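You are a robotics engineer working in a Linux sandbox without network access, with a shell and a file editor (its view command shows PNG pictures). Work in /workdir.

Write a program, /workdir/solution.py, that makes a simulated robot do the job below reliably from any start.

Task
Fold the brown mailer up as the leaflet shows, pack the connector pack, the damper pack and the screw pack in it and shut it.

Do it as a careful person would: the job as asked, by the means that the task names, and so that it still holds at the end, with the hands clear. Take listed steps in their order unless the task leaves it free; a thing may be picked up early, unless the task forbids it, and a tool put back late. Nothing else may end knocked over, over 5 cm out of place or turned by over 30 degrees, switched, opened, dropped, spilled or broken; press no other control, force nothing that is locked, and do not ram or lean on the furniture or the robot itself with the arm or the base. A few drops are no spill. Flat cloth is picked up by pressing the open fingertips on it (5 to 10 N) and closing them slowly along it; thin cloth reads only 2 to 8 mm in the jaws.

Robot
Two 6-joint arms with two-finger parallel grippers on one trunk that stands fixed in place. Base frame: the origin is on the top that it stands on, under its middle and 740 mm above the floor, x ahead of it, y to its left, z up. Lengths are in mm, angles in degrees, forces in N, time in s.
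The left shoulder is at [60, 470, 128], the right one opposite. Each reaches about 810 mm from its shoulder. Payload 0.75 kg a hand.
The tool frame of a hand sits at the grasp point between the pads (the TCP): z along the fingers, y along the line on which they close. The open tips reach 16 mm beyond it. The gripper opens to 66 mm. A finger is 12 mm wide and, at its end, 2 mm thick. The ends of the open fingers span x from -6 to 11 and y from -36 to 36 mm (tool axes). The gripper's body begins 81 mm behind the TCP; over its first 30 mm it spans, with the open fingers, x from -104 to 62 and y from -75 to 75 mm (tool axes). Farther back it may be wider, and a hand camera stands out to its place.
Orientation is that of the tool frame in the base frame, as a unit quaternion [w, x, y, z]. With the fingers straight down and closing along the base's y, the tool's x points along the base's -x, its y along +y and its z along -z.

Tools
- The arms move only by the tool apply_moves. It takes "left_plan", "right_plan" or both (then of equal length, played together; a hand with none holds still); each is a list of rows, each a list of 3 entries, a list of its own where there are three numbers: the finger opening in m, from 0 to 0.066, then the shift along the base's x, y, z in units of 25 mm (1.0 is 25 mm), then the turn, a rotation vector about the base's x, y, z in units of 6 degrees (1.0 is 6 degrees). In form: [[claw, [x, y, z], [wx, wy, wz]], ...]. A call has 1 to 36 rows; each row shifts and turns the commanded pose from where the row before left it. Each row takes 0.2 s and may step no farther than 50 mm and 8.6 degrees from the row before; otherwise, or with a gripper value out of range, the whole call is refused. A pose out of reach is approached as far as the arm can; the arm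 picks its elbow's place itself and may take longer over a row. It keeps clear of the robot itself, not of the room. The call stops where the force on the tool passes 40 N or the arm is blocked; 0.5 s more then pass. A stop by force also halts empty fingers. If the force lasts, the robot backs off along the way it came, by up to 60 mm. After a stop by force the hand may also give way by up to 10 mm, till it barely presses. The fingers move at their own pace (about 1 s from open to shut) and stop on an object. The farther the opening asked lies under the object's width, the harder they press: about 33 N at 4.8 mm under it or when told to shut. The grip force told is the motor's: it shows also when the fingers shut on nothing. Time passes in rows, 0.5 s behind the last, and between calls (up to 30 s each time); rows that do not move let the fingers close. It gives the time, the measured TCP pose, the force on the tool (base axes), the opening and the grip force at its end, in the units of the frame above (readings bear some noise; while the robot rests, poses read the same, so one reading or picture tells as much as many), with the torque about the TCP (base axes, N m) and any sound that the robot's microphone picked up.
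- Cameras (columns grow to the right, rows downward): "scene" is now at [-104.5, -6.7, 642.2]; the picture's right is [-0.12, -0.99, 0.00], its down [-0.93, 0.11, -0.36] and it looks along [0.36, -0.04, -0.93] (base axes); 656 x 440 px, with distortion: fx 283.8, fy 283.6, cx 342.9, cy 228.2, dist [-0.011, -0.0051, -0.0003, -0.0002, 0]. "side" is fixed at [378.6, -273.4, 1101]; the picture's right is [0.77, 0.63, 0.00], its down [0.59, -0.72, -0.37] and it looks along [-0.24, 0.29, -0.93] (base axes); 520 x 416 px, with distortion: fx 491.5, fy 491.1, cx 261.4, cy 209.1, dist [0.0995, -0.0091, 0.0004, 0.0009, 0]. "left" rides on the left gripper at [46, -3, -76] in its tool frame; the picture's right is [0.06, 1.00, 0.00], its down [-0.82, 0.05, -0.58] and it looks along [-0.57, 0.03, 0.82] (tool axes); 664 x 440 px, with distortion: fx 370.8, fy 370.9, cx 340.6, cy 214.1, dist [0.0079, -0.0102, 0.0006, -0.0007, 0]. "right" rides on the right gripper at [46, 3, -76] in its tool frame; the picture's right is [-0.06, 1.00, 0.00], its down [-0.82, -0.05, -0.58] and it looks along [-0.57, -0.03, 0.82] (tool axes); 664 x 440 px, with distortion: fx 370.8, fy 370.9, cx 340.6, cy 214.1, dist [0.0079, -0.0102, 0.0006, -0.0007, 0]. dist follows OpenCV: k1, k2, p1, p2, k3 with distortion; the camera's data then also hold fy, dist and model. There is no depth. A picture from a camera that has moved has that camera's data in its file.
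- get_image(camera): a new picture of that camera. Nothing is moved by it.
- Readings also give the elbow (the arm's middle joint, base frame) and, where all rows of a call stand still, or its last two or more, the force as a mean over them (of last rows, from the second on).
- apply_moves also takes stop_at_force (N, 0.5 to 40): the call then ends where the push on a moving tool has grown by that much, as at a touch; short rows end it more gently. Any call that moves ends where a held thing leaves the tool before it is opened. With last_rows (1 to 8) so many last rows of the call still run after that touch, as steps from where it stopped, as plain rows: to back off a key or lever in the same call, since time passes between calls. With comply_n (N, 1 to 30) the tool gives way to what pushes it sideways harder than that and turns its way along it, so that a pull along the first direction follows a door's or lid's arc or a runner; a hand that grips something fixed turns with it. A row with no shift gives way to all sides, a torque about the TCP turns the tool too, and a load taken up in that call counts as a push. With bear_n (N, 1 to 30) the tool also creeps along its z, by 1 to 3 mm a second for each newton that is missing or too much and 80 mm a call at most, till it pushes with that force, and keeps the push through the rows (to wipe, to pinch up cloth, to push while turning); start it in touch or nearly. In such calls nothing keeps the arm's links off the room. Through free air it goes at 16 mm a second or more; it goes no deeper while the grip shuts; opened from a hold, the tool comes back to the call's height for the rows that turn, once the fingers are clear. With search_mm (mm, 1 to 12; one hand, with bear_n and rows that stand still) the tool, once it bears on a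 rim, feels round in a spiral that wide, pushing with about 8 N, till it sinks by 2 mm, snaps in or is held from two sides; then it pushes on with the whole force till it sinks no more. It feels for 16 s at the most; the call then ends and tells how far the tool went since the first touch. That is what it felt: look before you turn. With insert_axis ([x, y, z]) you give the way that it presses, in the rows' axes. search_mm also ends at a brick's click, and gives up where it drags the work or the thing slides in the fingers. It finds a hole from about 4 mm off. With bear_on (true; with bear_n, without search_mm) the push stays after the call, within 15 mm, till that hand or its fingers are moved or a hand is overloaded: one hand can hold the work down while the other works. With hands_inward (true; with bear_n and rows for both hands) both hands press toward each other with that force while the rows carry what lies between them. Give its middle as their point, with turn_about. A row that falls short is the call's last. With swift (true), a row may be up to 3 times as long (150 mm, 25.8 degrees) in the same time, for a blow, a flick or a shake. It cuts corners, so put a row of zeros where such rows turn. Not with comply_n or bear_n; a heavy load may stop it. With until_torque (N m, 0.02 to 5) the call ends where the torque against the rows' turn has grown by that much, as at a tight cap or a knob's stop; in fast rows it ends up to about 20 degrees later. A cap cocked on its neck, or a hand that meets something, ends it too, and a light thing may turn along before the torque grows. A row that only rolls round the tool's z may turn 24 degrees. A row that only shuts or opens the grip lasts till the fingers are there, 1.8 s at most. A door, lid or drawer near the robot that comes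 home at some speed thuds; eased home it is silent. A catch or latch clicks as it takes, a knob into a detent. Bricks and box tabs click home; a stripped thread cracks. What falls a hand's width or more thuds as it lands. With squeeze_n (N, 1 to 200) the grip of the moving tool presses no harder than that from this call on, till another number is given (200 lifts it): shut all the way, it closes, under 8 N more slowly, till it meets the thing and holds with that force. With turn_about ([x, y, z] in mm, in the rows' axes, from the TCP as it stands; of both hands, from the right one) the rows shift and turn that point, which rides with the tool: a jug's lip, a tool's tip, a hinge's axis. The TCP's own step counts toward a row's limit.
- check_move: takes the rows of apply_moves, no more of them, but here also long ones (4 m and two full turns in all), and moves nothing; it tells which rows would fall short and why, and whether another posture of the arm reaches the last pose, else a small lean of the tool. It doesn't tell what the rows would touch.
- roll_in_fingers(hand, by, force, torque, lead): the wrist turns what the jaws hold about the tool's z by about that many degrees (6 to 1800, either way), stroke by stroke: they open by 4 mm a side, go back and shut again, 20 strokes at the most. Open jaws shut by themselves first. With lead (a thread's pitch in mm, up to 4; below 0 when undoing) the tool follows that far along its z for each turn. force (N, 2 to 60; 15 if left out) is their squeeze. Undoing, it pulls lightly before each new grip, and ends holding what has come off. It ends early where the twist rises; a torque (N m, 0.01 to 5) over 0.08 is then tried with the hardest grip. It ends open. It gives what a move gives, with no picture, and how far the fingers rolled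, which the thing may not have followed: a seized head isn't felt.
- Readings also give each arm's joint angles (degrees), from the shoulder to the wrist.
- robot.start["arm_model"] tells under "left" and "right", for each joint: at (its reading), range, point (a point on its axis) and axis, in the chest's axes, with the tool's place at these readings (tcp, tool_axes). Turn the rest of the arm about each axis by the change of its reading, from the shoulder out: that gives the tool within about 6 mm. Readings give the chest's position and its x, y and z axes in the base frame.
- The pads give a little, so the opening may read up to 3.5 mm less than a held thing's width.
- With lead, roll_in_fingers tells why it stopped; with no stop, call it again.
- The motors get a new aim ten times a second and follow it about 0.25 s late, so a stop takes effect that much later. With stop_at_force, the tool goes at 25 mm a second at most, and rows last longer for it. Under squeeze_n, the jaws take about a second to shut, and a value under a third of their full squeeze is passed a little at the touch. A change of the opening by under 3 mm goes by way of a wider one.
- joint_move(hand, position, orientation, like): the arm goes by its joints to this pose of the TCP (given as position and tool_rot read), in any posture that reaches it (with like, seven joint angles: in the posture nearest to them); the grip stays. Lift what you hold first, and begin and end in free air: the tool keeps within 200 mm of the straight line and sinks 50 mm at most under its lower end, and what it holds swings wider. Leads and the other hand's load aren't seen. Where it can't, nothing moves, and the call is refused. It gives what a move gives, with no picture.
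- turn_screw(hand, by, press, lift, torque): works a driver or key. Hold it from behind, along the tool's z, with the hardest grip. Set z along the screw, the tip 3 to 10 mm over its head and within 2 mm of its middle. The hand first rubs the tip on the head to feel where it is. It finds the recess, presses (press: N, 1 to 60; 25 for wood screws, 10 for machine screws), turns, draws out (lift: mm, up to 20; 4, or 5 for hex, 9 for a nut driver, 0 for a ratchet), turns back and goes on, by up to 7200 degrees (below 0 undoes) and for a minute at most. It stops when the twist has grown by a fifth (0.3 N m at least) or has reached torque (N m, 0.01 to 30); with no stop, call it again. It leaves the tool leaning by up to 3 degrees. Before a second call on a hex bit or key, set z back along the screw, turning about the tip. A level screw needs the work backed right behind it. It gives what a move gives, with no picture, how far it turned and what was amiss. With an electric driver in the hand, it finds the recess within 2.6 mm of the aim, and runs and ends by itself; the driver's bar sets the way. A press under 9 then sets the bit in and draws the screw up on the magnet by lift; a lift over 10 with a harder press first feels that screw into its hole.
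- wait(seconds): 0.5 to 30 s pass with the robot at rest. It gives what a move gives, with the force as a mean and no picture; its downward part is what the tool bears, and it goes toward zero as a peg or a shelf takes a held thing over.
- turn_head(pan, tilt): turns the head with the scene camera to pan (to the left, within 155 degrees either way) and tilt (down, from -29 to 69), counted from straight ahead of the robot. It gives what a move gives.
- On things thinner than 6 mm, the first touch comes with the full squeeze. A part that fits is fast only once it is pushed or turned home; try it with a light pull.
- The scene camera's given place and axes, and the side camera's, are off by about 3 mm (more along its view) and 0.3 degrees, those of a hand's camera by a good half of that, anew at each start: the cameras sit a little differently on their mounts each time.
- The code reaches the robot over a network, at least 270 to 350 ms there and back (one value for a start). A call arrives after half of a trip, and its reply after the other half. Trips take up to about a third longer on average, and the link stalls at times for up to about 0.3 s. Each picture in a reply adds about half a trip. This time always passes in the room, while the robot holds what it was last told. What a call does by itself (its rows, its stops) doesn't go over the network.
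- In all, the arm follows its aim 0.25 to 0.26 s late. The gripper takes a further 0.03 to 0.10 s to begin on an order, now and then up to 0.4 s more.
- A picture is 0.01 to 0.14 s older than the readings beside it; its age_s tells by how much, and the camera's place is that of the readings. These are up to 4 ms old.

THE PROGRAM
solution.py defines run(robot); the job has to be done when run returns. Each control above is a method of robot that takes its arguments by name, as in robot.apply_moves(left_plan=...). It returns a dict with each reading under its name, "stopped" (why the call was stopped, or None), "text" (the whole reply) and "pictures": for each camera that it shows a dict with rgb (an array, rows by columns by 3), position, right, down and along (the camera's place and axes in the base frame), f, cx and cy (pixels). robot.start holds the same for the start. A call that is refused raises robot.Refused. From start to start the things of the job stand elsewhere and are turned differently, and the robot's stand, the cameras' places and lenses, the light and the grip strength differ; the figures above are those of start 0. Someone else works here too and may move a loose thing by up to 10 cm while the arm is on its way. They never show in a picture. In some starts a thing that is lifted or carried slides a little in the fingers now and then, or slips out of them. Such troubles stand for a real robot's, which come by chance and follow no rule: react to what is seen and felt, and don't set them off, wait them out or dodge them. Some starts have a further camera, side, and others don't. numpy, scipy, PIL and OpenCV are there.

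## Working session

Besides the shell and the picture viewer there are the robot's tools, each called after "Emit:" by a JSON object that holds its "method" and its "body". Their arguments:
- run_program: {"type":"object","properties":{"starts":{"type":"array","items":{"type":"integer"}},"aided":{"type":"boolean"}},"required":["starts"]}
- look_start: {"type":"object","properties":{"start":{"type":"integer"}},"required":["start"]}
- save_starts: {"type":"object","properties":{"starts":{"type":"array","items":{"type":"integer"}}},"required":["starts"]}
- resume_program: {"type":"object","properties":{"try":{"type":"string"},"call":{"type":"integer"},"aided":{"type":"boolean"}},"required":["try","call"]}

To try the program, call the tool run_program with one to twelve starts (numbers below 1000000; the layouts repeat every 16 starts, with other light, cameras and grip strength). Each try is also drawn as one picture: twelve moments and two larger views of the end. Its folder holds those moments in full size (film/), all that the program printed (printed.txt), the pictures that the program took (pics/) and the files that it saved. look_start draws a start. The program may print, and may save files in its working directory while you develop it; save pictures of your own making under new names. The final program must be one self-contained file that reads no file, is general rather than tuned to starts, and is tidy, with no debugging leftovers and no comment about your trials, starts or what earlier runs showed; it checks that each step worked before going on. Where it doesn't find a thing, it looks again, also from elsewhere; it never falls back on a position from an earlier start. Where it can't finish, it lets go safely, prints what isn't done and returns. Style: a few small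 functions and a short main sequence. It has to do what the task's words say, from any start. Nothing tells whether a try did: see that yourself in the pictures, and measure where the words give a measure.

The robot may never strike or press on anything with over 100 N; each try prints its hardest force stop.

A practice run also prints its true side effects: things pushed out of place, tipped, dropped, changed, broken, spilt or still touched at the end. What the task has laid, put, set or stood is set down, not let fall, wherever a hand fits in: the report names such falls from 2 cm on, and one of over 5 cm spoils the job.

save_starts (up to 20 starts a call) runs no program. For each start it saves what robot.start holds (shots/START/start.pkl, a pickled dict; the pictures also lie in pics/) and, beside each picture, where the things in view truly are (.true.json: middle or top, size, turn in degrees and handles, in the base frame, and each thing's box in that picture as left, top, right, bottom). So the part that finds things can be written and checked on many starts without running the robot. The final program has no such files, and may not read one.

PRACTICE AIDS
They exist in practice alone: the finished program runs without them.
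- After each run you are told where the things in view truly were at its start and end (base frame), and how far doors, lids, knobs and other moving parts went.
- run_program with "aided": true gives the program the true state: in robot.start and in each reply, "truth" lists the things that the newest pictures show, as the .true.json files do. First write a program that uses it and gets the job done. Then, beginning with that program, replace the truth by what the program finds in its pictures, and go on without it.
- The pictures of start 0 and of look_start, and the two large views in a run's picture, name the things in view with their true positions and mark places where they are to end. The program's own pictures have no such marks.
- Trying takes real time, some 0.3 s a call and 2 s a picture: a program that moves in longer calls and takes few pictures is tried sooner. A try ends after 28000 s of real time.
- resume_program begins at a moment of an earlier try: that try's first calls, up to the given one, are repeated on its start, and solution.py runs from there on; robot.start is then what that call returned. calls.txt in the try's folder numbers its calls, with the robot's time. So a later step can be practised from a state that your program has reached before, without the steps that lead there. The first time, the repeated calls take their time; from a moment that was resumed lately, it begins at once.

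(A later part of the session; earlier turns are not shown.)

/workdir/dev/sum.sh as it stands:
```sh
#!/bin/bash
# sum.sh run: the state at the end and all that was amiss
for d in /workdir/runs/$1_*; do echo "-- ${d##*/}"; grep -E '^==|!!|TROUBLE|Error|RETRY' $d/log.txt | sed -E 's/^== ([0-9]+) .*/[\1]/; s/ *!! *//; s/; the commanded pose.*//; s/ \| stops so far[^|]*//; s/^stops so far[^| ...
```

```bash
cd /workdir/dev; ./sum.sh 072; wc -l lib.py vis.py steps.py; cat lib.py
```

```text
-- 072_start53
[0] [1] joints {1: array([-68.4,  40.9,  79. ,  -3.8,  13.3,   5.8])} joints {1: array([-68.4,  41.1,  79.1,  -3.9,  13. ,   5.9])} joints {1: array([-68.4,  41.3,  79.1,  -3.9,  12.8,   5.9])} joints {1: array([-68.4,  41.3,  79.1,  -3.9,  12.8,   5.9])} joints {1: array([-68.4,  41.3,  79.1,  -3.9,  12.8,   5.9])} [2] [3] stopped in row 3 (left hand): the held thing left the tool stopped in row 1 (left hand): the held thing left the tool stopped in row 3 (left hand): the held thing left the tool heard: click, click [4] stopped in row 3 (right hand): the held thing left the tool stopped in row 3 (right hand): the held thing left the tool heard: click, click [5] [6] [7] [8] [9] joints {1: array([-69.9, -29.2, 131.7,  -9.9,  34.6,  31. ])} joints {1: array([-90.7, -18.5, 136.9,   4.3,  12.5,   8.6])} == end call 333 Lbe=90 Lfe=90 Liw=87 Llw=89 Low=90 Lwt=92 Rbe=90 Rfe=90 Riw=87 Rlw=89 Row=90 Rwt=92 bw=89 fw=87 lid=94 tf=86 box=114,-16,2/0/0 
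-- 072_start61
[0] [1] [2] [3] stopped in row 3 (left hand): the held thing left the tool stopped in row 1 (left hand): the held thing left the tool heard: click, click [4] stopped in row 3 (right hand): the held thing left the tool stopped in row 3 (right hand): the held thing left the tool heard: click, click [5] [6] [7] [8] [9] joints {1: array([-78.3, -27.7, 136. ,   5.7,  26. ,  15.8])} == end call 341 Lbe=90 Lfe=90 Liw=87 Llw=89 Low=90 Lwt=92 Rbe=90 Rfe=90 Riw=87 Rlw=89 Row=90 Rwt=93 bw=90 fw=87 lid=93 tf=87 box=112,-19,2/0/0 
-- 072_start65
[0] [1] [2] [3] stopped in row 3 (left hand): the held thing left the tool heard: click, click [4] stopped in row 3 (right hand): the held thing left the tool heard: click, click [5] [6] [7] [8] [9] joints {1: array([-76. , -28. , 136.7,   0.6,  26. ,  20.2])} == end call 337 Lbe=90 Lfe=90 Liw=86 Llw=89 Low=90 Lwt=93 Rbe=90 Rfe=90 Riw=87 Rlw=89 Row=90 Rwt=93 bw=90 fw=87 lid=92 tf=87 box=113,-12,2/1/0 
-- 072_start67
[0] [1] [2] [3] stopped in row 3 (left hand): the held thing left the tool stopped in row 3 (left hand): the held thing left the tool heard: click, click [4] stopped in row 3 (right hand): the held thing left the tool heard: click, click [5] [6] [7] RETRY the fingers missed the pack [8] [9] joints {1: array([-78.6, -28.4, 136.6,   3.5,  23.7,  16. ])} == end call 357 Lbe=90 Lfe=90 Liw=87 Llw=89 Low=90 Lwt=92 Rbe=90 Rfe=90 Riw=87 Rlw=89 Row=90 Rwt=92 bw=89 fw=87 lid=93 tf=86 box=116,-15,2/-1/0 
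-- 072_start69
[0] [1] joints {1: array([-68.2,  38.6,  83.9,  -4.6,  10.9,   7.2])} joints {1: array([-68.2,  38.8,  84. ,  -4.7,  10.6,   7.3])} joints {1: array([-68.2,  39. ,  84. ,  -4.7,  10.4,   7.3])} joints {1: array([-68.2,  39. ,  84. ,  -4.7,  10.4,   7.3])} joints {1: array([-68.2,  39. ,  84. ,  -4.7,  10.4,   7.3])} joints {1: array([-68.1,  36.5,  83. ,  -4. ,  12.8,   6.7])} [2] [3] stopped in row 3 (left hand): the held thing left the tool stopped in row 3 (left hand): the held thing left the tool heard: click, click [4] stopped in row 3 (right hand): the held thing left the tool heard: click, click [5] [6] [7] [8] [9] joints {1: array([-69.3, -29. , 131.5, -11.3,  34.9,  33.1])} joints {1: array([-90.5, -18.2, 136.6,   2.2,  12.7,  11.4])} == end call 333 Lbe=90 Lfe=90 Liw=87 Llw=89 Low=90 Lwt=92 Rbe=90 Rfe=90 Riw=86 Rlw=89 Row=90 Rwt=93 bw=89 fw=87 lid=93 tf=86 box=115,-13,2/0/0 
-- 072_start71
[0] [1] [2] [3] stopped in row 22 (left hand): the held thing left the tool stopped in row 3 (left hand): the held thing left the tool stopped in row 3 (left hand): the held thing left the tool heard: click, click [4] stopped in row 3 (right hand): the held thing left the tool stopped in row 1 (right hand): the held thing left the tool stopped in row 3 (right hand): the held thing left the tool heard: click, click [5] [6] stopped in row 18 (left hand): the held thing left the tool RETRY stopped in row 18 (left hand): the held thing left the tool RETRY the pack is not to be seen left hand out of reach, approached as far as the arm can: row 10 (row 10: the arm would meet the robot's body; short by 29.0 mm and 5.0 degrees) RETRY a pose is out of reach TROUBLE gave up == end call 281 Lbe=90 Lfe=90 Liw=86 Llw=-2 Low=90 Lwt=93 Rbe=90 Rfe=90 Riw=86 Row=90 Rwt=93 bw=89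 fw=86 lid=-16 box=184,-28,2/48/0 
-- 072_start72
[0] [1] [2] [3] stopped in row 3 (left hand): the held thing left the tool heard: click, click [4] stopped in row 3 (right hand): the held thing left the tool heard: click, click [5] stopped in row 9 (left hand): the force on the tool changed by as much as was asked RETRY stopped in row 9 (left hand): the force on the tool changed by as much as was asked [6] [7] [8] [9] joints {1: array([-86.7, -27.1, 134.3,  11.4,  29.1,   0.3])} == end call 357 Lbe=90 Lfe=90 Liw=87 Llw=89 Low=90 Lwt=92 Rbe=90 Rfe=90 Riw=87 Rlw=89 Row=90 Rwt=93 bw=89 fw=87 lid=94 tf=86 box=115,-16,2/-3/0 
-- 072_start73
[0] [1] [2] [3] stopped in row 3 (left hand): the held thing left the tool heard: click, click [4] stopped in row 3 (right hand): the held thing left the tool heard: click, click [5] stopped in row 14 (left hand): the held thing left the tool RETRY stopped in row 14 (left hand): the held thing left the tool stopped in row 10 (left hand): the force on the tool changed by as much as was asked RETRY stopped in row 10 (left hand): the force on the tool changed by as much as was asked [6] [7] RETRY the fingers missed the pack [8] [9] joints {1: array([-76.8, -28.9, 137.9,   1.9,  25.1,  13.5])} == end call 394 Lbe=90 Lfe=90 Liw=86 Llw=89 Low=90 Lwt=93 Rbe=90 Rfe=90 Riw=87 Rlw=89 Row=90 Rwt=92 bw=88 fw=87 lid=94 tf=85 box=115,-14,2/0/0 
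-- 072_start74
[0] [1] [2] [3] stopped in row 3 (left hand): the held thing left the tool heard: click, click [4] stopped in row 3 (right hand): the held thing left the tool stopped in row 3 (right hand): the held thing left the tool heard: click, click [5] [6] [7] [8] [9] joints {1: array([-78.2, -29.6, 137.8,   5.5,  25.9,   5.8])} == end call 334 Lbe=90 Lfe=90 Liw=86 Llw=89 Low=90 Lwt=93 Rbe=90 Rfe=90 Riw=86 Rlw=89 Row=90 Rwt=93 bw=89 fw=88 lid=93 tf=86 box=111,-14,2/-2/0 
-- 072_start75
[0] [1] [2] [3] stopped in row 3 (left hand): the held thing left the tool stopped in row 3 (left hand): the held thing left the tool heard: click, click [4] stopped in row 3 (right hand): the held thing left the tool heard: click, click [5] [6] [7] [8] [9] joints {1: array([-78.1, -29.4, 138.1,   4. ,  24.4,  15.4])} == end call 338 Lbe=90 Lfe=90 Liw=87 Llw=89 Low=90 Lwt=92 Rbe=90 Rfe=90 Riw=87 Rlw=89 Row=90 Rwt=93 bw=87 fw=87 lid=95 tf=84 box=113,-15,2/0/0 
  183 lib.py
  279 vis.py
  413 steps.py
  875 total
import re
from contextlib import suppress

import cv2
import numpy as np
from scipy.optimize import least_squares
from scipy.spatial.transform import Rotation as Rot

L, R = 1, -1
NAME = {L: 'left', R: 'right'}
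TIP = np.array([4., 0, 16])
PLAY = np.array([.12, .5, .43, .24, .22, .2])


class Trouble(Exception):
    """A step did not work."""


def expect(fact, problem):
    if not fact:
        raise Trouble(problem)


def vec(*v): return np.array(v, float)
def cos(a): return np.cos(np.radians(a))
def sin(a): return np.sin(np.radians(a))
def euler(axes, angles): return Rot.from_euler(axes, angles, degrees=True)
def at_most(length, v): return v * length / max(length, np.linalg.norm(v))
def flat(x, y, yaw): return Frame(vec(x, y, 0), euler('z', yaw))


class Frame:
    """A place and axes; for a hand, those of its fingertips, with the gap between them."""

    def __init__(self, at, rot, gap=0):
        self.at, self.rot, self.gap = at, rot, gap

    @property
    def yaw(self): return np.degrees(np.arctan2(*self.rot.apply([1, 0, 0])[1::-1]))
    def world(self, p): return self.at + self.rot.apply(p)
    def local(self, p): return self.rot.inv().apply(p - self.at)
    def shifted(self, x=0, y=0, z=0): return Frame(self.at + (x, y, z), self.rot, self.gap)
    def back(self, by): return Frame(self.world((0, 0, -by)), self.rot, self.gap)
    def opened(self, gap): return Frame(self.at, self.rot, gap)
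    def carry(self, other): return Frame(self.world(other.at), self.rot * other.rot, other.gap)
    def relative(self, other): return Frame(self.local(other.at), self.rot.inv() * other.rot, other.gap)

    def hinged(self, point, axis, angle):
        rot = self.rot * Rot.from_rotvec(vec(*axis) * angle, degrees=True)
        return Frame(self.world(point) - rot.apply(point), rot)

    def hand(self, p, heading, pitch, roll=0, gap=0, side=L):
        """A hand's pose in this frame; with no roll the jaws close sideways. Side R mirrors it."""
        return self.carry(Frame(vec(*p) * (1, side, 1), euler('ZYZ', [side * heading, 90 + pitch, side * roll]), gap))


def shoulder(h): return vec(60, 470 * h, 128)


def forward(h, q):
    fore = euler('ZY', [q[0], q[1] + q[2]])
    tool = fore * euler('ZYZ', q[3:])
    elbow = shoulder(h) + euler('ZY', q[:2]).apply([60, 0, 300])
    return Frame(elbow + fore.apply([0, 0, 300]) + tool.apply(TIP + (0, 0, 199.7)), tool)


def joints(h, pose):
    wrist = pose.world(-TIP - (0, 0, 199.7)) - shoulder(h)
    span, upper, crank = min(np.linalg.norm(wrist), 605), np.hypot(60, 300), np.arctan2(60, 300)
    waist = np.arctan2(wrist[1], wrist[0])
    lean = np.arctan2(np.hypot(*wrist[:2]), wrist[2]) - np.arccos((upper ** 2 + span ** 2 - 300 ** 2) / (2 * upper * span))
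    bend = np.arccos((span ** 2 - upper ** 2 - 300 ** 2) / (600 * upper))
    hand = (Rot.from_euler('ZY', [waist, lean + bend]).inv() * pose.rot).as_euler('ZYZ')
    return np.degrees(np.r_[waist, lean - crank, bend + crank, hand])


def droop(q):
    """By how many degrees each joint gives way under the arm's own weight."""
    _, a, b, c, d, _ = (q + np.eye(7, 6)).T
    height = 486 * cos(a) - 97 * sin(a) + (351 + 100 * cos(d)) * cos(a + b) - 100 * sin(a + b) * sin(d) * cos(c)
    return (height[6] - height[:6]) * (0, .092, .068, .266, .139, 0)


def with_offsets(h, pose, offsets):
    q = joints(h, pose)
    moved = forward(h, q + offsets)
    return Frame(pose.at + moved.at - forward(h, q).at, moved.rot, pose.gap)


def between(h, start, end, n):
    """n steps from start to end: the tips go straight, the wrist turns by its joints."""
    turns = np.linspace(joints(h, start), joints(h, end), n + 1)
    places = np.linspace([*start.at, start.gap], [*end.at, end.gap], n + 1)
    return [Frame(p[:3], forward(h, q).rot, p[3]) for p, q in zip(places, turns)]


def rows_needed(h, start, end, step):
    way = between(h, start, end, 6)
    swing = 6 * max(np.degrees((b.rot * a.rot.inv()).magnitude()) for a, b in zip(way, way[1:]))
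    return int(max(swing / 7.8, np.linalg.norm(end.at - start.at) / step, abs(end.gap - start.gap) / 13)) + 1


class Arms:
    """Moves the hands through poses, allowing for the joints' offsets, droop and friction."""

    def __init__(self, robot):
        self.robot, self.now, self.clicks = robot, robot.start, 0
        self.offsets = {h: np.zeros(6) for h in NAME}
        self.goal = {h: self.reading(h) for h in NAME}
        self.restart()

    def restart(self):
        """At the start and after a stop, the robot's aim is where the hands are."""
        self.lead = {h: np.zeros(6) for h in NAME}
        self.goal = {h: self.pose(h).opened(self.goal[h].gap) for h in NAME}
        self.sent = {h: with_offsets(h, self.reading(h), -droop(joints(h, self.reading(h)))) for h in NAME}

    def reading(self, h):
        rot = Rot.from_quat(np.roll(self.now[NAME[h] + '_tool_rot'], -1))
        return Frame(self.now[NAME[h] + '_position'] + rot.apply(TIP), rot, self.now[NAME[h] + '_finger_gap'])

    def pose(self, h): return with_offsets(h, self.reading(h), self.offsets[h])
    def force(self, h): return vec(*self.now[NAME[h] + '_wrist_force'])

    def row(self, h, pose):
        q = joints(h, pose)
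        self.lead[h] = np.clip(self.lead[h] + 2 * (q - joints(h, self.goal[h])), -PLAY, PLAY)
        old, new = self.sent[h], with_offsets(h, pose, self.lead[h] - droop(q) - self.offsets[h])
        shift = at_most(49, new.world(-TIP) - old.world(-TIP))
        turn = at_most(8.5, (new.rot * old.rot.inv()).as_rotvec(degrees=True))
        rot = Rot.from_rotvec(turn, degrees=True) * old.rot
        self.sent[h], self.goal[h] = Frame(old.world(-TIP) + shift + rot.apply(TIP), rot), pose
        note_joints(h, joints(h, new))  # DBG
        return [float(np.clip(pose.gap, 0, 66)) / 1000, (shift / 25).tolist(), (turn / 6).tolist()]

    def move(self, paths, step=40, rest=0, loose=False, **options):
        """Leads each hand through its poses, step mm a row, then stands still for rest rows.

        With loose, the fingers only guide the work, and the move goes on where it slides out of them."""
        moved = list(paths)  # DBG
        paths = {h: [self.goal[h], *np.ravel(paths.get(h, []))] for h in NAME}
        poses = []
        for k in range(max(map(len, paths.values())) - 1):
            legs = {h: (p[min(k, len(p) - 1)], p[min(k + 1, len(p) - 1)]) for h, p in paths.items()}
            n = max(rows_needed(h, *leg, step) for h, leg in legs.items())
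            poses += zip(*[between(h, *leg, n)[1:] for h, leg in legs.items()])
        poses += poses[-1:] * rest
        while poses:
            plans = {NAME[h] + '_plan': [self.row(h, p[i]) for p in poses[:36]] for i, h in enumerate(paths)}
            self.now = self.robot.apply_moves(**plans, **options)
            note(self, moved)  # DBG
            self.clicks += self.now['text'].count('click')
            if self.now['stopped'] or 'out of reach' in self.now['text']:
                self.restart()
                slid = re.search(r'row (\d+).*left the tool', self.now['text'])
                expect(loose and slid, self.now['stopped'] or 'a pose is out of reach')
                poses = poses[int(slid[1]) - 1:]
            else:
                poses = poses[36:]

    def settle(self):
        """Gives the robot the hands' aims outright, which clears what stops have added to them."""
        for h, aim in self.sent.items():
            with suppress(self.robot.Refused):
                self.now = self.robot.joint_move(hand=NAME[h], position=aim.world(-TIP).tolist(), like=self.now[NAME[h] + '_joint angles'],
                                                 orientation=np.roll(aim.rot.as_quat(), 1).tolist())

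    def pinch(self, *hands):
        self.move({h: self.goal[h].opened(0) for h in hands}, rest=2)
        expect(all(1 < self.reading(h).gap < 9 for h in hands), 'the card is not between the fingers')

    def unload(self, h):
        """Raises the aim until the hand no longer presses down."""
        self.move({h: self.goal[h].shifted(z=self.pose(h).at[2] + 1 - self.goal[h].at[2])})

    def press(self, h, force, way=vec(0, 0, -1)):
        """Shifts the aim that way until the hand presses with about that force."""
        for _ in range(12):
            short = force + self.force(h) @ way
            if short < 2:
                return
            self.move({h: self.goal[h].shifted(*way * np.clip(short * .4, 2, 5))})
        raise Trouble('the hand found nothing to press on')
```

```bash
cd /workdir/dev; cat vis.py
```

```text
def blank():
    """The mailer's panels, name: (parent, point on the crease, its axis, clockwise outline), as they lie flat."""
    def both(half): return half + [(x, -y) for x, y in half[::-1]]
    panels = {'base': (None, None, None, both([(-59.2, 98.2), (59.2, 98.2)])),
              'front': ('base', (59.2, 0), (0, -1), both([(59.2, 95), (121.5, 95)])),
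              'back': ('base', (-59.2, 0), (0, 1), both([(-122, 95), (-59.2, 95)])),
              'lid': ('back', (-122, 0), (0, 1), both([(-235, 87), (-122, 87)])),
              'tuck': ('lid', (-235, 0), (0, 1), both([(-291, 62), (-285, 75), (-272, 81), (-235, 81)]))}
    ear = [(61.1, 95), (61.1, 149), (104, 149), (118, 124), (119, 95)]
    for h in NAME:
        for name, parent, y, outline in (
                ('front ear', 'front', 95, ear), ('back ear', 'back', 95, [(-x, y) for x, y in ear[::-1]]),
                ('outer', 'base', 98.2, [(-60, 98.2), (-60, 161.4), (60, 161.4), (60, 98.2)]),
                ('top', ('outer', h), 161.4, [(-56, 161.4), (-56, 168.2), (56, 168.2), (56, 161.4)]),
                ('inner', ('top', h), 168.2, [(-56, 168.2), (-53, 229.5), (53, 229.5), (56, 168.2)]),
                ('wing', 'lid', 87, [(-229, 87), (-210, 140), (-172, 140), (-152, 130), (-135, 113), (-126, 97), (-125, 87)])):
            panels[name, h] = (parent, (0, h * y), (h, 0), [(x, h * y) for x, y in outline[::h]])
    return panels


PANELS = blank()
PANS = (0, 35, -35)


def folded(box, angles):
    """For each panel, the frame that takes it from the flat blank to where it is at these crease angles."""
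    frames = {'base': box}
    for name, (parent, point, axis, _) in PANELS.items():
        if parent:
            frames[name] = frames[parent].hinged((*point, 1.5), (*axis, 0), angles[name]) if angles.get(name) else frames[parent]
    return frames


def rim(outline):
    """Points along an outline, and the outward normals there."""
    points, normals = [], []
    for a, b in zip(outline, outline[1:] + outline[:1]):
        side = vec(*b, 0) - (*a, 0)
        n = max(1, int(np.linalg.norm(side) / 5))
        points += [(*a, 1.5) + side * (i + .5) / n for i in range(n)]
        normals += [vec(-side[1], side[0], 0) / np.linalg.norm(side)] * n
    return np.array(points), np.array(normals)


RIMS = {name: rim(panel[3]) for name, panel in PANELS.items()}


def sample(image, px):
    found = cv2.remap(image, np.float32(px).reshape(len(px), -1, 2), None, cv2.INTER_LINEAR, borderMode=cv2.BORDER_REPLICATE)
    return found.reshape(px.shape[:-1] + image.shape[2:])


class View:
    """A picture with its camera."""

    def __init__(self, picture, hand=None, reading=None):
        self.hand, self.reading = hand, reading
        self.picture = picture  # DBG
        self.told = self.camera = Frame(vec(*picture['position']), Rot.from_matrix(np.transpose([picture[k] for k in ('right', 'down', 'along')])))
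        self.focal, self.middle = vec(picture['f'], picture.get('fy', picture['f'])), vec(picture['cx'], picture['cy'])
        self.dist = picture.get('dist', [0] * 5)
        self.rgb = cv2.GaussianBlur(np.float32(picture['rgb']), (0, 0), .8)
        self.warmth = (self.rgb[..., 0] - self.rgb[..., 2]) / (self.rgb.sum(2) + 30)
        bright = self.rgb.max(2)
        dark = cv2.morphologyEx(np.uint8((bright < .42 * np.percentile(bright, 90)) & (abs(self.warmth) < .1)), cv2.MORPH_OPEN, np.ones((5, 5)))
        self.dark = np.float32(cv2.dilate(dark, np.ones((9, 9))))

    def pixels(self, points):
        p = (points - self.camera.at) @ self.camera.rot.as_matrix()
        x, y = np.moveaxis(p[..., :2] / np.maximum(p[..., 2:], 5), -1, 0)
        k1, k2, p1, p2, k3 = self.dist
        r = np.minimum(x * x + y * y, 2.5)
        k = 1 + k1 * r + k2 * r ** 2 + k3 * r ** 3 + 2 * p1 * y + 2 * p2 * x
        return np.stack([x * k + p2 * r, y * k + p1 * r], -1) * self.focal + self.middle

    def shows(self, px):
        """Which of these pixels are in the picture and not on one of the robot's dark limbs."""
        return np.all((px > 2) & (px < vec(*self.dark.shape[::-1]) - 3), -1) & (sample(self.dark, px) < .1)

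    def silhouette(self, frames):
        mask = np.zeros_like(self.dark)
        for name, frame in frames.items():
            corners = frame.world([(*p, z) for p in PANELS[name][3] for z in (0, 3)])
            cv2.fillConvexPoly(mask, cv2.convexHull(np.int32(self.pixels(corners).round())), 1)
        return mask

    def contour(self, frames, reach):
        """Per panel: its points on the model's silhouette, their pixels, the outward direction and reach (mm) in pixels."""
        mask = self.silhouette(frames)
        for name, frame in frames.items():
            points, normals = RIMS[name]
            eye = frame.local(self.camera.at) - points
            points = points - np.outer(np.sign(eye[:, 2] * (eye * normals).sum(1)), (0, 0, 1.5))
            px = self.pixels(frame.world(points))
            out = (self.pixels(frame.world(points + np.cross(normals, (0, 0, 1)))) - px) @ [[0, -1], [1, 0]] * np.sign(eye[:, 2:])
            out /= np.linalg.norm(out, axis=1, keepdims=True) + 1e-9
            span = np.clip(reach * self.focal[0] / np.linalg.norm(eye, axis=1, keepdims=True), 2, 60)
            good = (sample(mask, px + 3 * out) + sample(mask, px + (span + 2) * out) < .1) & self.shows(px)
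            if good.any():
                yield name, points[good], px[good], out[good], span[good]

    def step(self, px, out):
        """How much warmer the colour is on the inner side of these pixels than on the outer."""
        return sample(self.warmth, px - out) - sample(self.warmth, px + out)

    def matches(self, frames, reach):
        """Pairs the model's silhouette with the card's edge near it."""
        for name, points, px, out, span in self.contour(frames, reach):
            probes = px + np.multiply.outer(np.linspace(-1, 1, 41), out * span)
            drop = self.step(probes, 1.5 * out)
            edge = probes[drop.argmax(0), np.arange(len(px))]
            good = (drop.max(0) > .045) & self.shows(edge)
            if good.any():
                yield self, name, points[good], edge[good], (out / span)[good]

    def agreement(self, frames):
        """The share of the model's silhouette that lies on an edge of the card."""
        steps = [self.step(px, 2 * out) for _, _, px, out, _ in self.contour(frames, 2)]
        return np.mean(np.concatenate(steps + [np.zeros(10)]) > .045)


class Eyes:
    """Keeps a model of the mailer, and of the errors of joints and cameras, fitted to pictures."""

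    def __init__(self, arms):
        self.arms, self.pan, self.edge, self.pole_stop = arms, None, None, None
        self.mounts = {h: np.zeros(6) for h in (L, R, None)}
        self.mailer = {**dict.fromkeys(PANELS, 0.), 'place': vec(180, -40, 0)}

    @property
    def box(self): return flat(*self.mailer['place'])

    @box.setter
    def box(self, frame): self.mailer['place'] = vec(*frame.at[:2], frame.yaw)

    def look(self, h=None, pan=0):
        """A view from a hand or, with none, from the head."""
        if pan != self.pan:
            self.pan = pan
            self.arms.robot.turn_head(pan=pan, tilt=63)
        name = NAME.get(h, 'scene')
        return self.aim(View(self.arms.robot.get_image(camera=name)['pictures'][name], h, h and self.arms.reading(h)))

    def aim(self, view):
        h, camera = view.hand, view.told
        if h:
            camera = with_offsets(h, view.reading, self.arms.offsets[h]).carry(view.reading.relative(camera))
        view.camera = camera.carry(Frame(self.mounts[h][:3], Rot.from_rotvec(self.mounts[h][3:], degrees=True)))
        return view

    def fit(self, views, free, reaches=(16, 12, 8, 6, 4, 3, 2, 2)):
        """Adjusts free, a list of (dict, key, spread), to the pictures."""
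        starts = [np.copy(store[key]) for store, key, _ in free]
        x = np.zeros(sum(s.size for s in starts))

        def adopt(x):
            for (store, key, spread), start, part in zip(free, starts, np.split(x, np.cumsum([s.size for s in starts]))):
                store[key] = start + spread * part.reshape(start.shape)
            for view in views:
                self.aim(view)
            return folded(self.box, self.mailer)

        def misses(x):
            frames = adopt(x)
            return 4 * np.concatenate([((view.pixels(frames[name].world(points)) - edge) * out).sum(1)
                                       for view, name, points, edge, out in pairs])
        for reach in reaches:
            frames = adopt(x)
            pairs = [pair for view in views for pair in view.matches(frames, reach)]
            if not pairs:
                break
            miss = misses(x)
            slopes = np.array([misses(x + .01 * unit) - miss for unit in np.eye(len(x))]) / .01
            change = np.zeros_like(x)
            for _ in range(8):
                weighted = slopes * .3 / (1 + (miss + change @ slopes) ** 2)
                change = -np.linalg.solve(weighted @ slopes.T + np.eye(len(x)), weighted @ miss + x)
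            x = x + change
        adopt(x)

    def calibrate(self, views):
        free = [(self.mailer, 'place', vec(8, 8, 2)), (self.mounts, None, vec(3, 3, 5, .3, .3, .3))]
        for h in NAME:
            free += [(self.arms.offsets, h, vec(1, 1, 1, 3, 3, 3)), (self.mounts, h, vec(2, 2, 3, .2, .2, .2))]
        self.fit(views, free, (25, 20, 14, 10, 6, 4, 2, 1.5, 1.5))

    def search(self, view, far=160, turn=60):
        """Puts the model where its silhouette suits the picture best, within far mm and turn degrees."""
        shifts = np.arange(-far, far + 1, 8)
        grid = np.array([(x, y, 0) for x in shifts for y in shifts])
        best = []
        for yaw in np.arange(-turn, turn + 1, 4):
            place = self.mailer['place'] + (0, 0, yaw)
            frames = folded(flat(*place), self.mailer)
            steps = [view.step(view.pixels(frames[name].world(points[::3]) + grid[:, None]), 4 * out[::3])
                     for name, points, _, out, _ in view.contour(frames, 8)]
            score = np.clip(np.hstack(steps), -.15, .15).mean(1)
            best.append((score.max(), *place + grid[score.argmax()]))
        self.mailer['place'] = vec(*max(best)[1:])

    def score(self, views, angles={}):
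        frames = folded(self.box, {**self.mailer, **angles})
        return sum(view.agreement(frames) for view in views)

    def sweep(self, views, crease):
        """Tries the crease at all angles, and takes one that suits the pictures clearly better."""
        score, angle = max((self.score(views, {crease: a}), a) for a in range(-14, 110, 7))
        if score > self.score(views) + .11:
            self.mailer[crease] = angle

    def locate(self, hands, *creases):
        """Measures where the mailer is and how far these creases are bent, with the head's and these hands' cameras."""
        free = [(self.mailer, 'place', vec(10, 10, 3))] + [(self.mailer, c, 15) for c in creases]
        expected = dict(self.mailer)
        for tries, pan in enumerate((0, *PANS)):
            views = [self.look(h, pan) for h in (None, *hands)]
            if tries:
                self.search(views[0])
            self.fit(views, free)
            for crease in creases:
                self.sweep(views, crease)
            self.fit(views, free, (6, 4, 3, 2))
            note_fit(self, views, creases, expected)  # DBG
            if self.score(views[:1]) > .7 - .05 * tries:
                return self.box
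            self.mailer.update(expected)
        raise Trouble('the mailer is not to be seen')

    def confirm(self, hands, crease, angle, *others):
        """Checks that a crease has stayed bent to about that angle."""
        self.mailer[crease] = angle
        self.locate(hands, *others, crease)
        expect(self.mailer[crease] > angle / 2, 'the crease has not stayed bent')
        return self.box


def table_edge(view):
    """The x at which the table's colour ends."""
    xs = np.arange(220, 520)
    profile = np.percentile(sample(view.warmth, view.pixels(vec(*[[(x, y, 0) for y in range(-350, 200, 5)] for x in xs]))), 15, axis=1)
    return xs[4 + np.argmax(profile[8:] - profile[:-8])]


PACKS = {'connector': (70, 52, 32), 'damper': (90, 28, 22), 'screw': (60, 40, 20)}
HUES = {'connector': (-.6, .8, -.2), 'damper': (-.7, 0, .7), 'screw': (.4, .4, -.8)}


def labels(image, length, width):
    """The white rectangles of about that size in an image, each with its misfit."""
    white = 2 * image.min(2) - image.max(2)
    for level in range(12, 220, 6):
        for blob in cv2.findContours(np.uint8(white > level), cv2.RETR_LIST, cv2.CHAIN_APPROX_SIMPLE)[0]:
            middle, (a, b), yaw = cv2.minAreaRect(blob)
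            a, b, yaw = (a, b, yaw) if a > b else (b, a, yaw + 90)
            misfit = abs(a - length) + abs(b - width) + 50 * (1 - cv2.contourArea(cv2.convexHull(blob)) / (a * b + 1))
            if misfit < 14:
                yield misfit, middle, vec(a, b), yaw


def framed(image, hue, middle, size, yaw):
    """Whether that hue shows around this label."""
    def patch(margin):
        corners = np.int32(cv2.boxPoints((middle, tuple(size + margin), yaw)).round())
        return cv2.fillConvexPoly(np.zeros(image.shape[:2], np.uint8), corners, 1) > 0
    frame, label = (c / (c.sum(1, keepdims=True) + 30) for c in (image[patch(5) & ~patch(-1)], image[patch(-4)]))
    return np.percentile((frame - np.median(label, 0)) @ hue, 92) > .025


def find_pack(view, name, x, y, far):
    """Where a pack lies within far mm of (x, y), about as high as the board; None if it is not seen."""
    length, width, height = PACKS[name]
    rows, columns = np.mgrid[-far:far, -far:far]
    top = sample(view.rgb, view.pixels(np.dstack([x + columns, y + rows, np.full(rows.shape, 9 + height)])))
    found = [(misfit, *middle, yaw % 180 - 180) for misfit, middle, size, yaw in labels(top, .93 * length, .85 * width)
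             if framed(top, HUES[name], middle, size, yaw)]
    note_pack(view, name, found, x - far, y - far)  # DBG
    return flat(*min(found)[1:]).shifted(x - far, y - far, 9) if found else None
```

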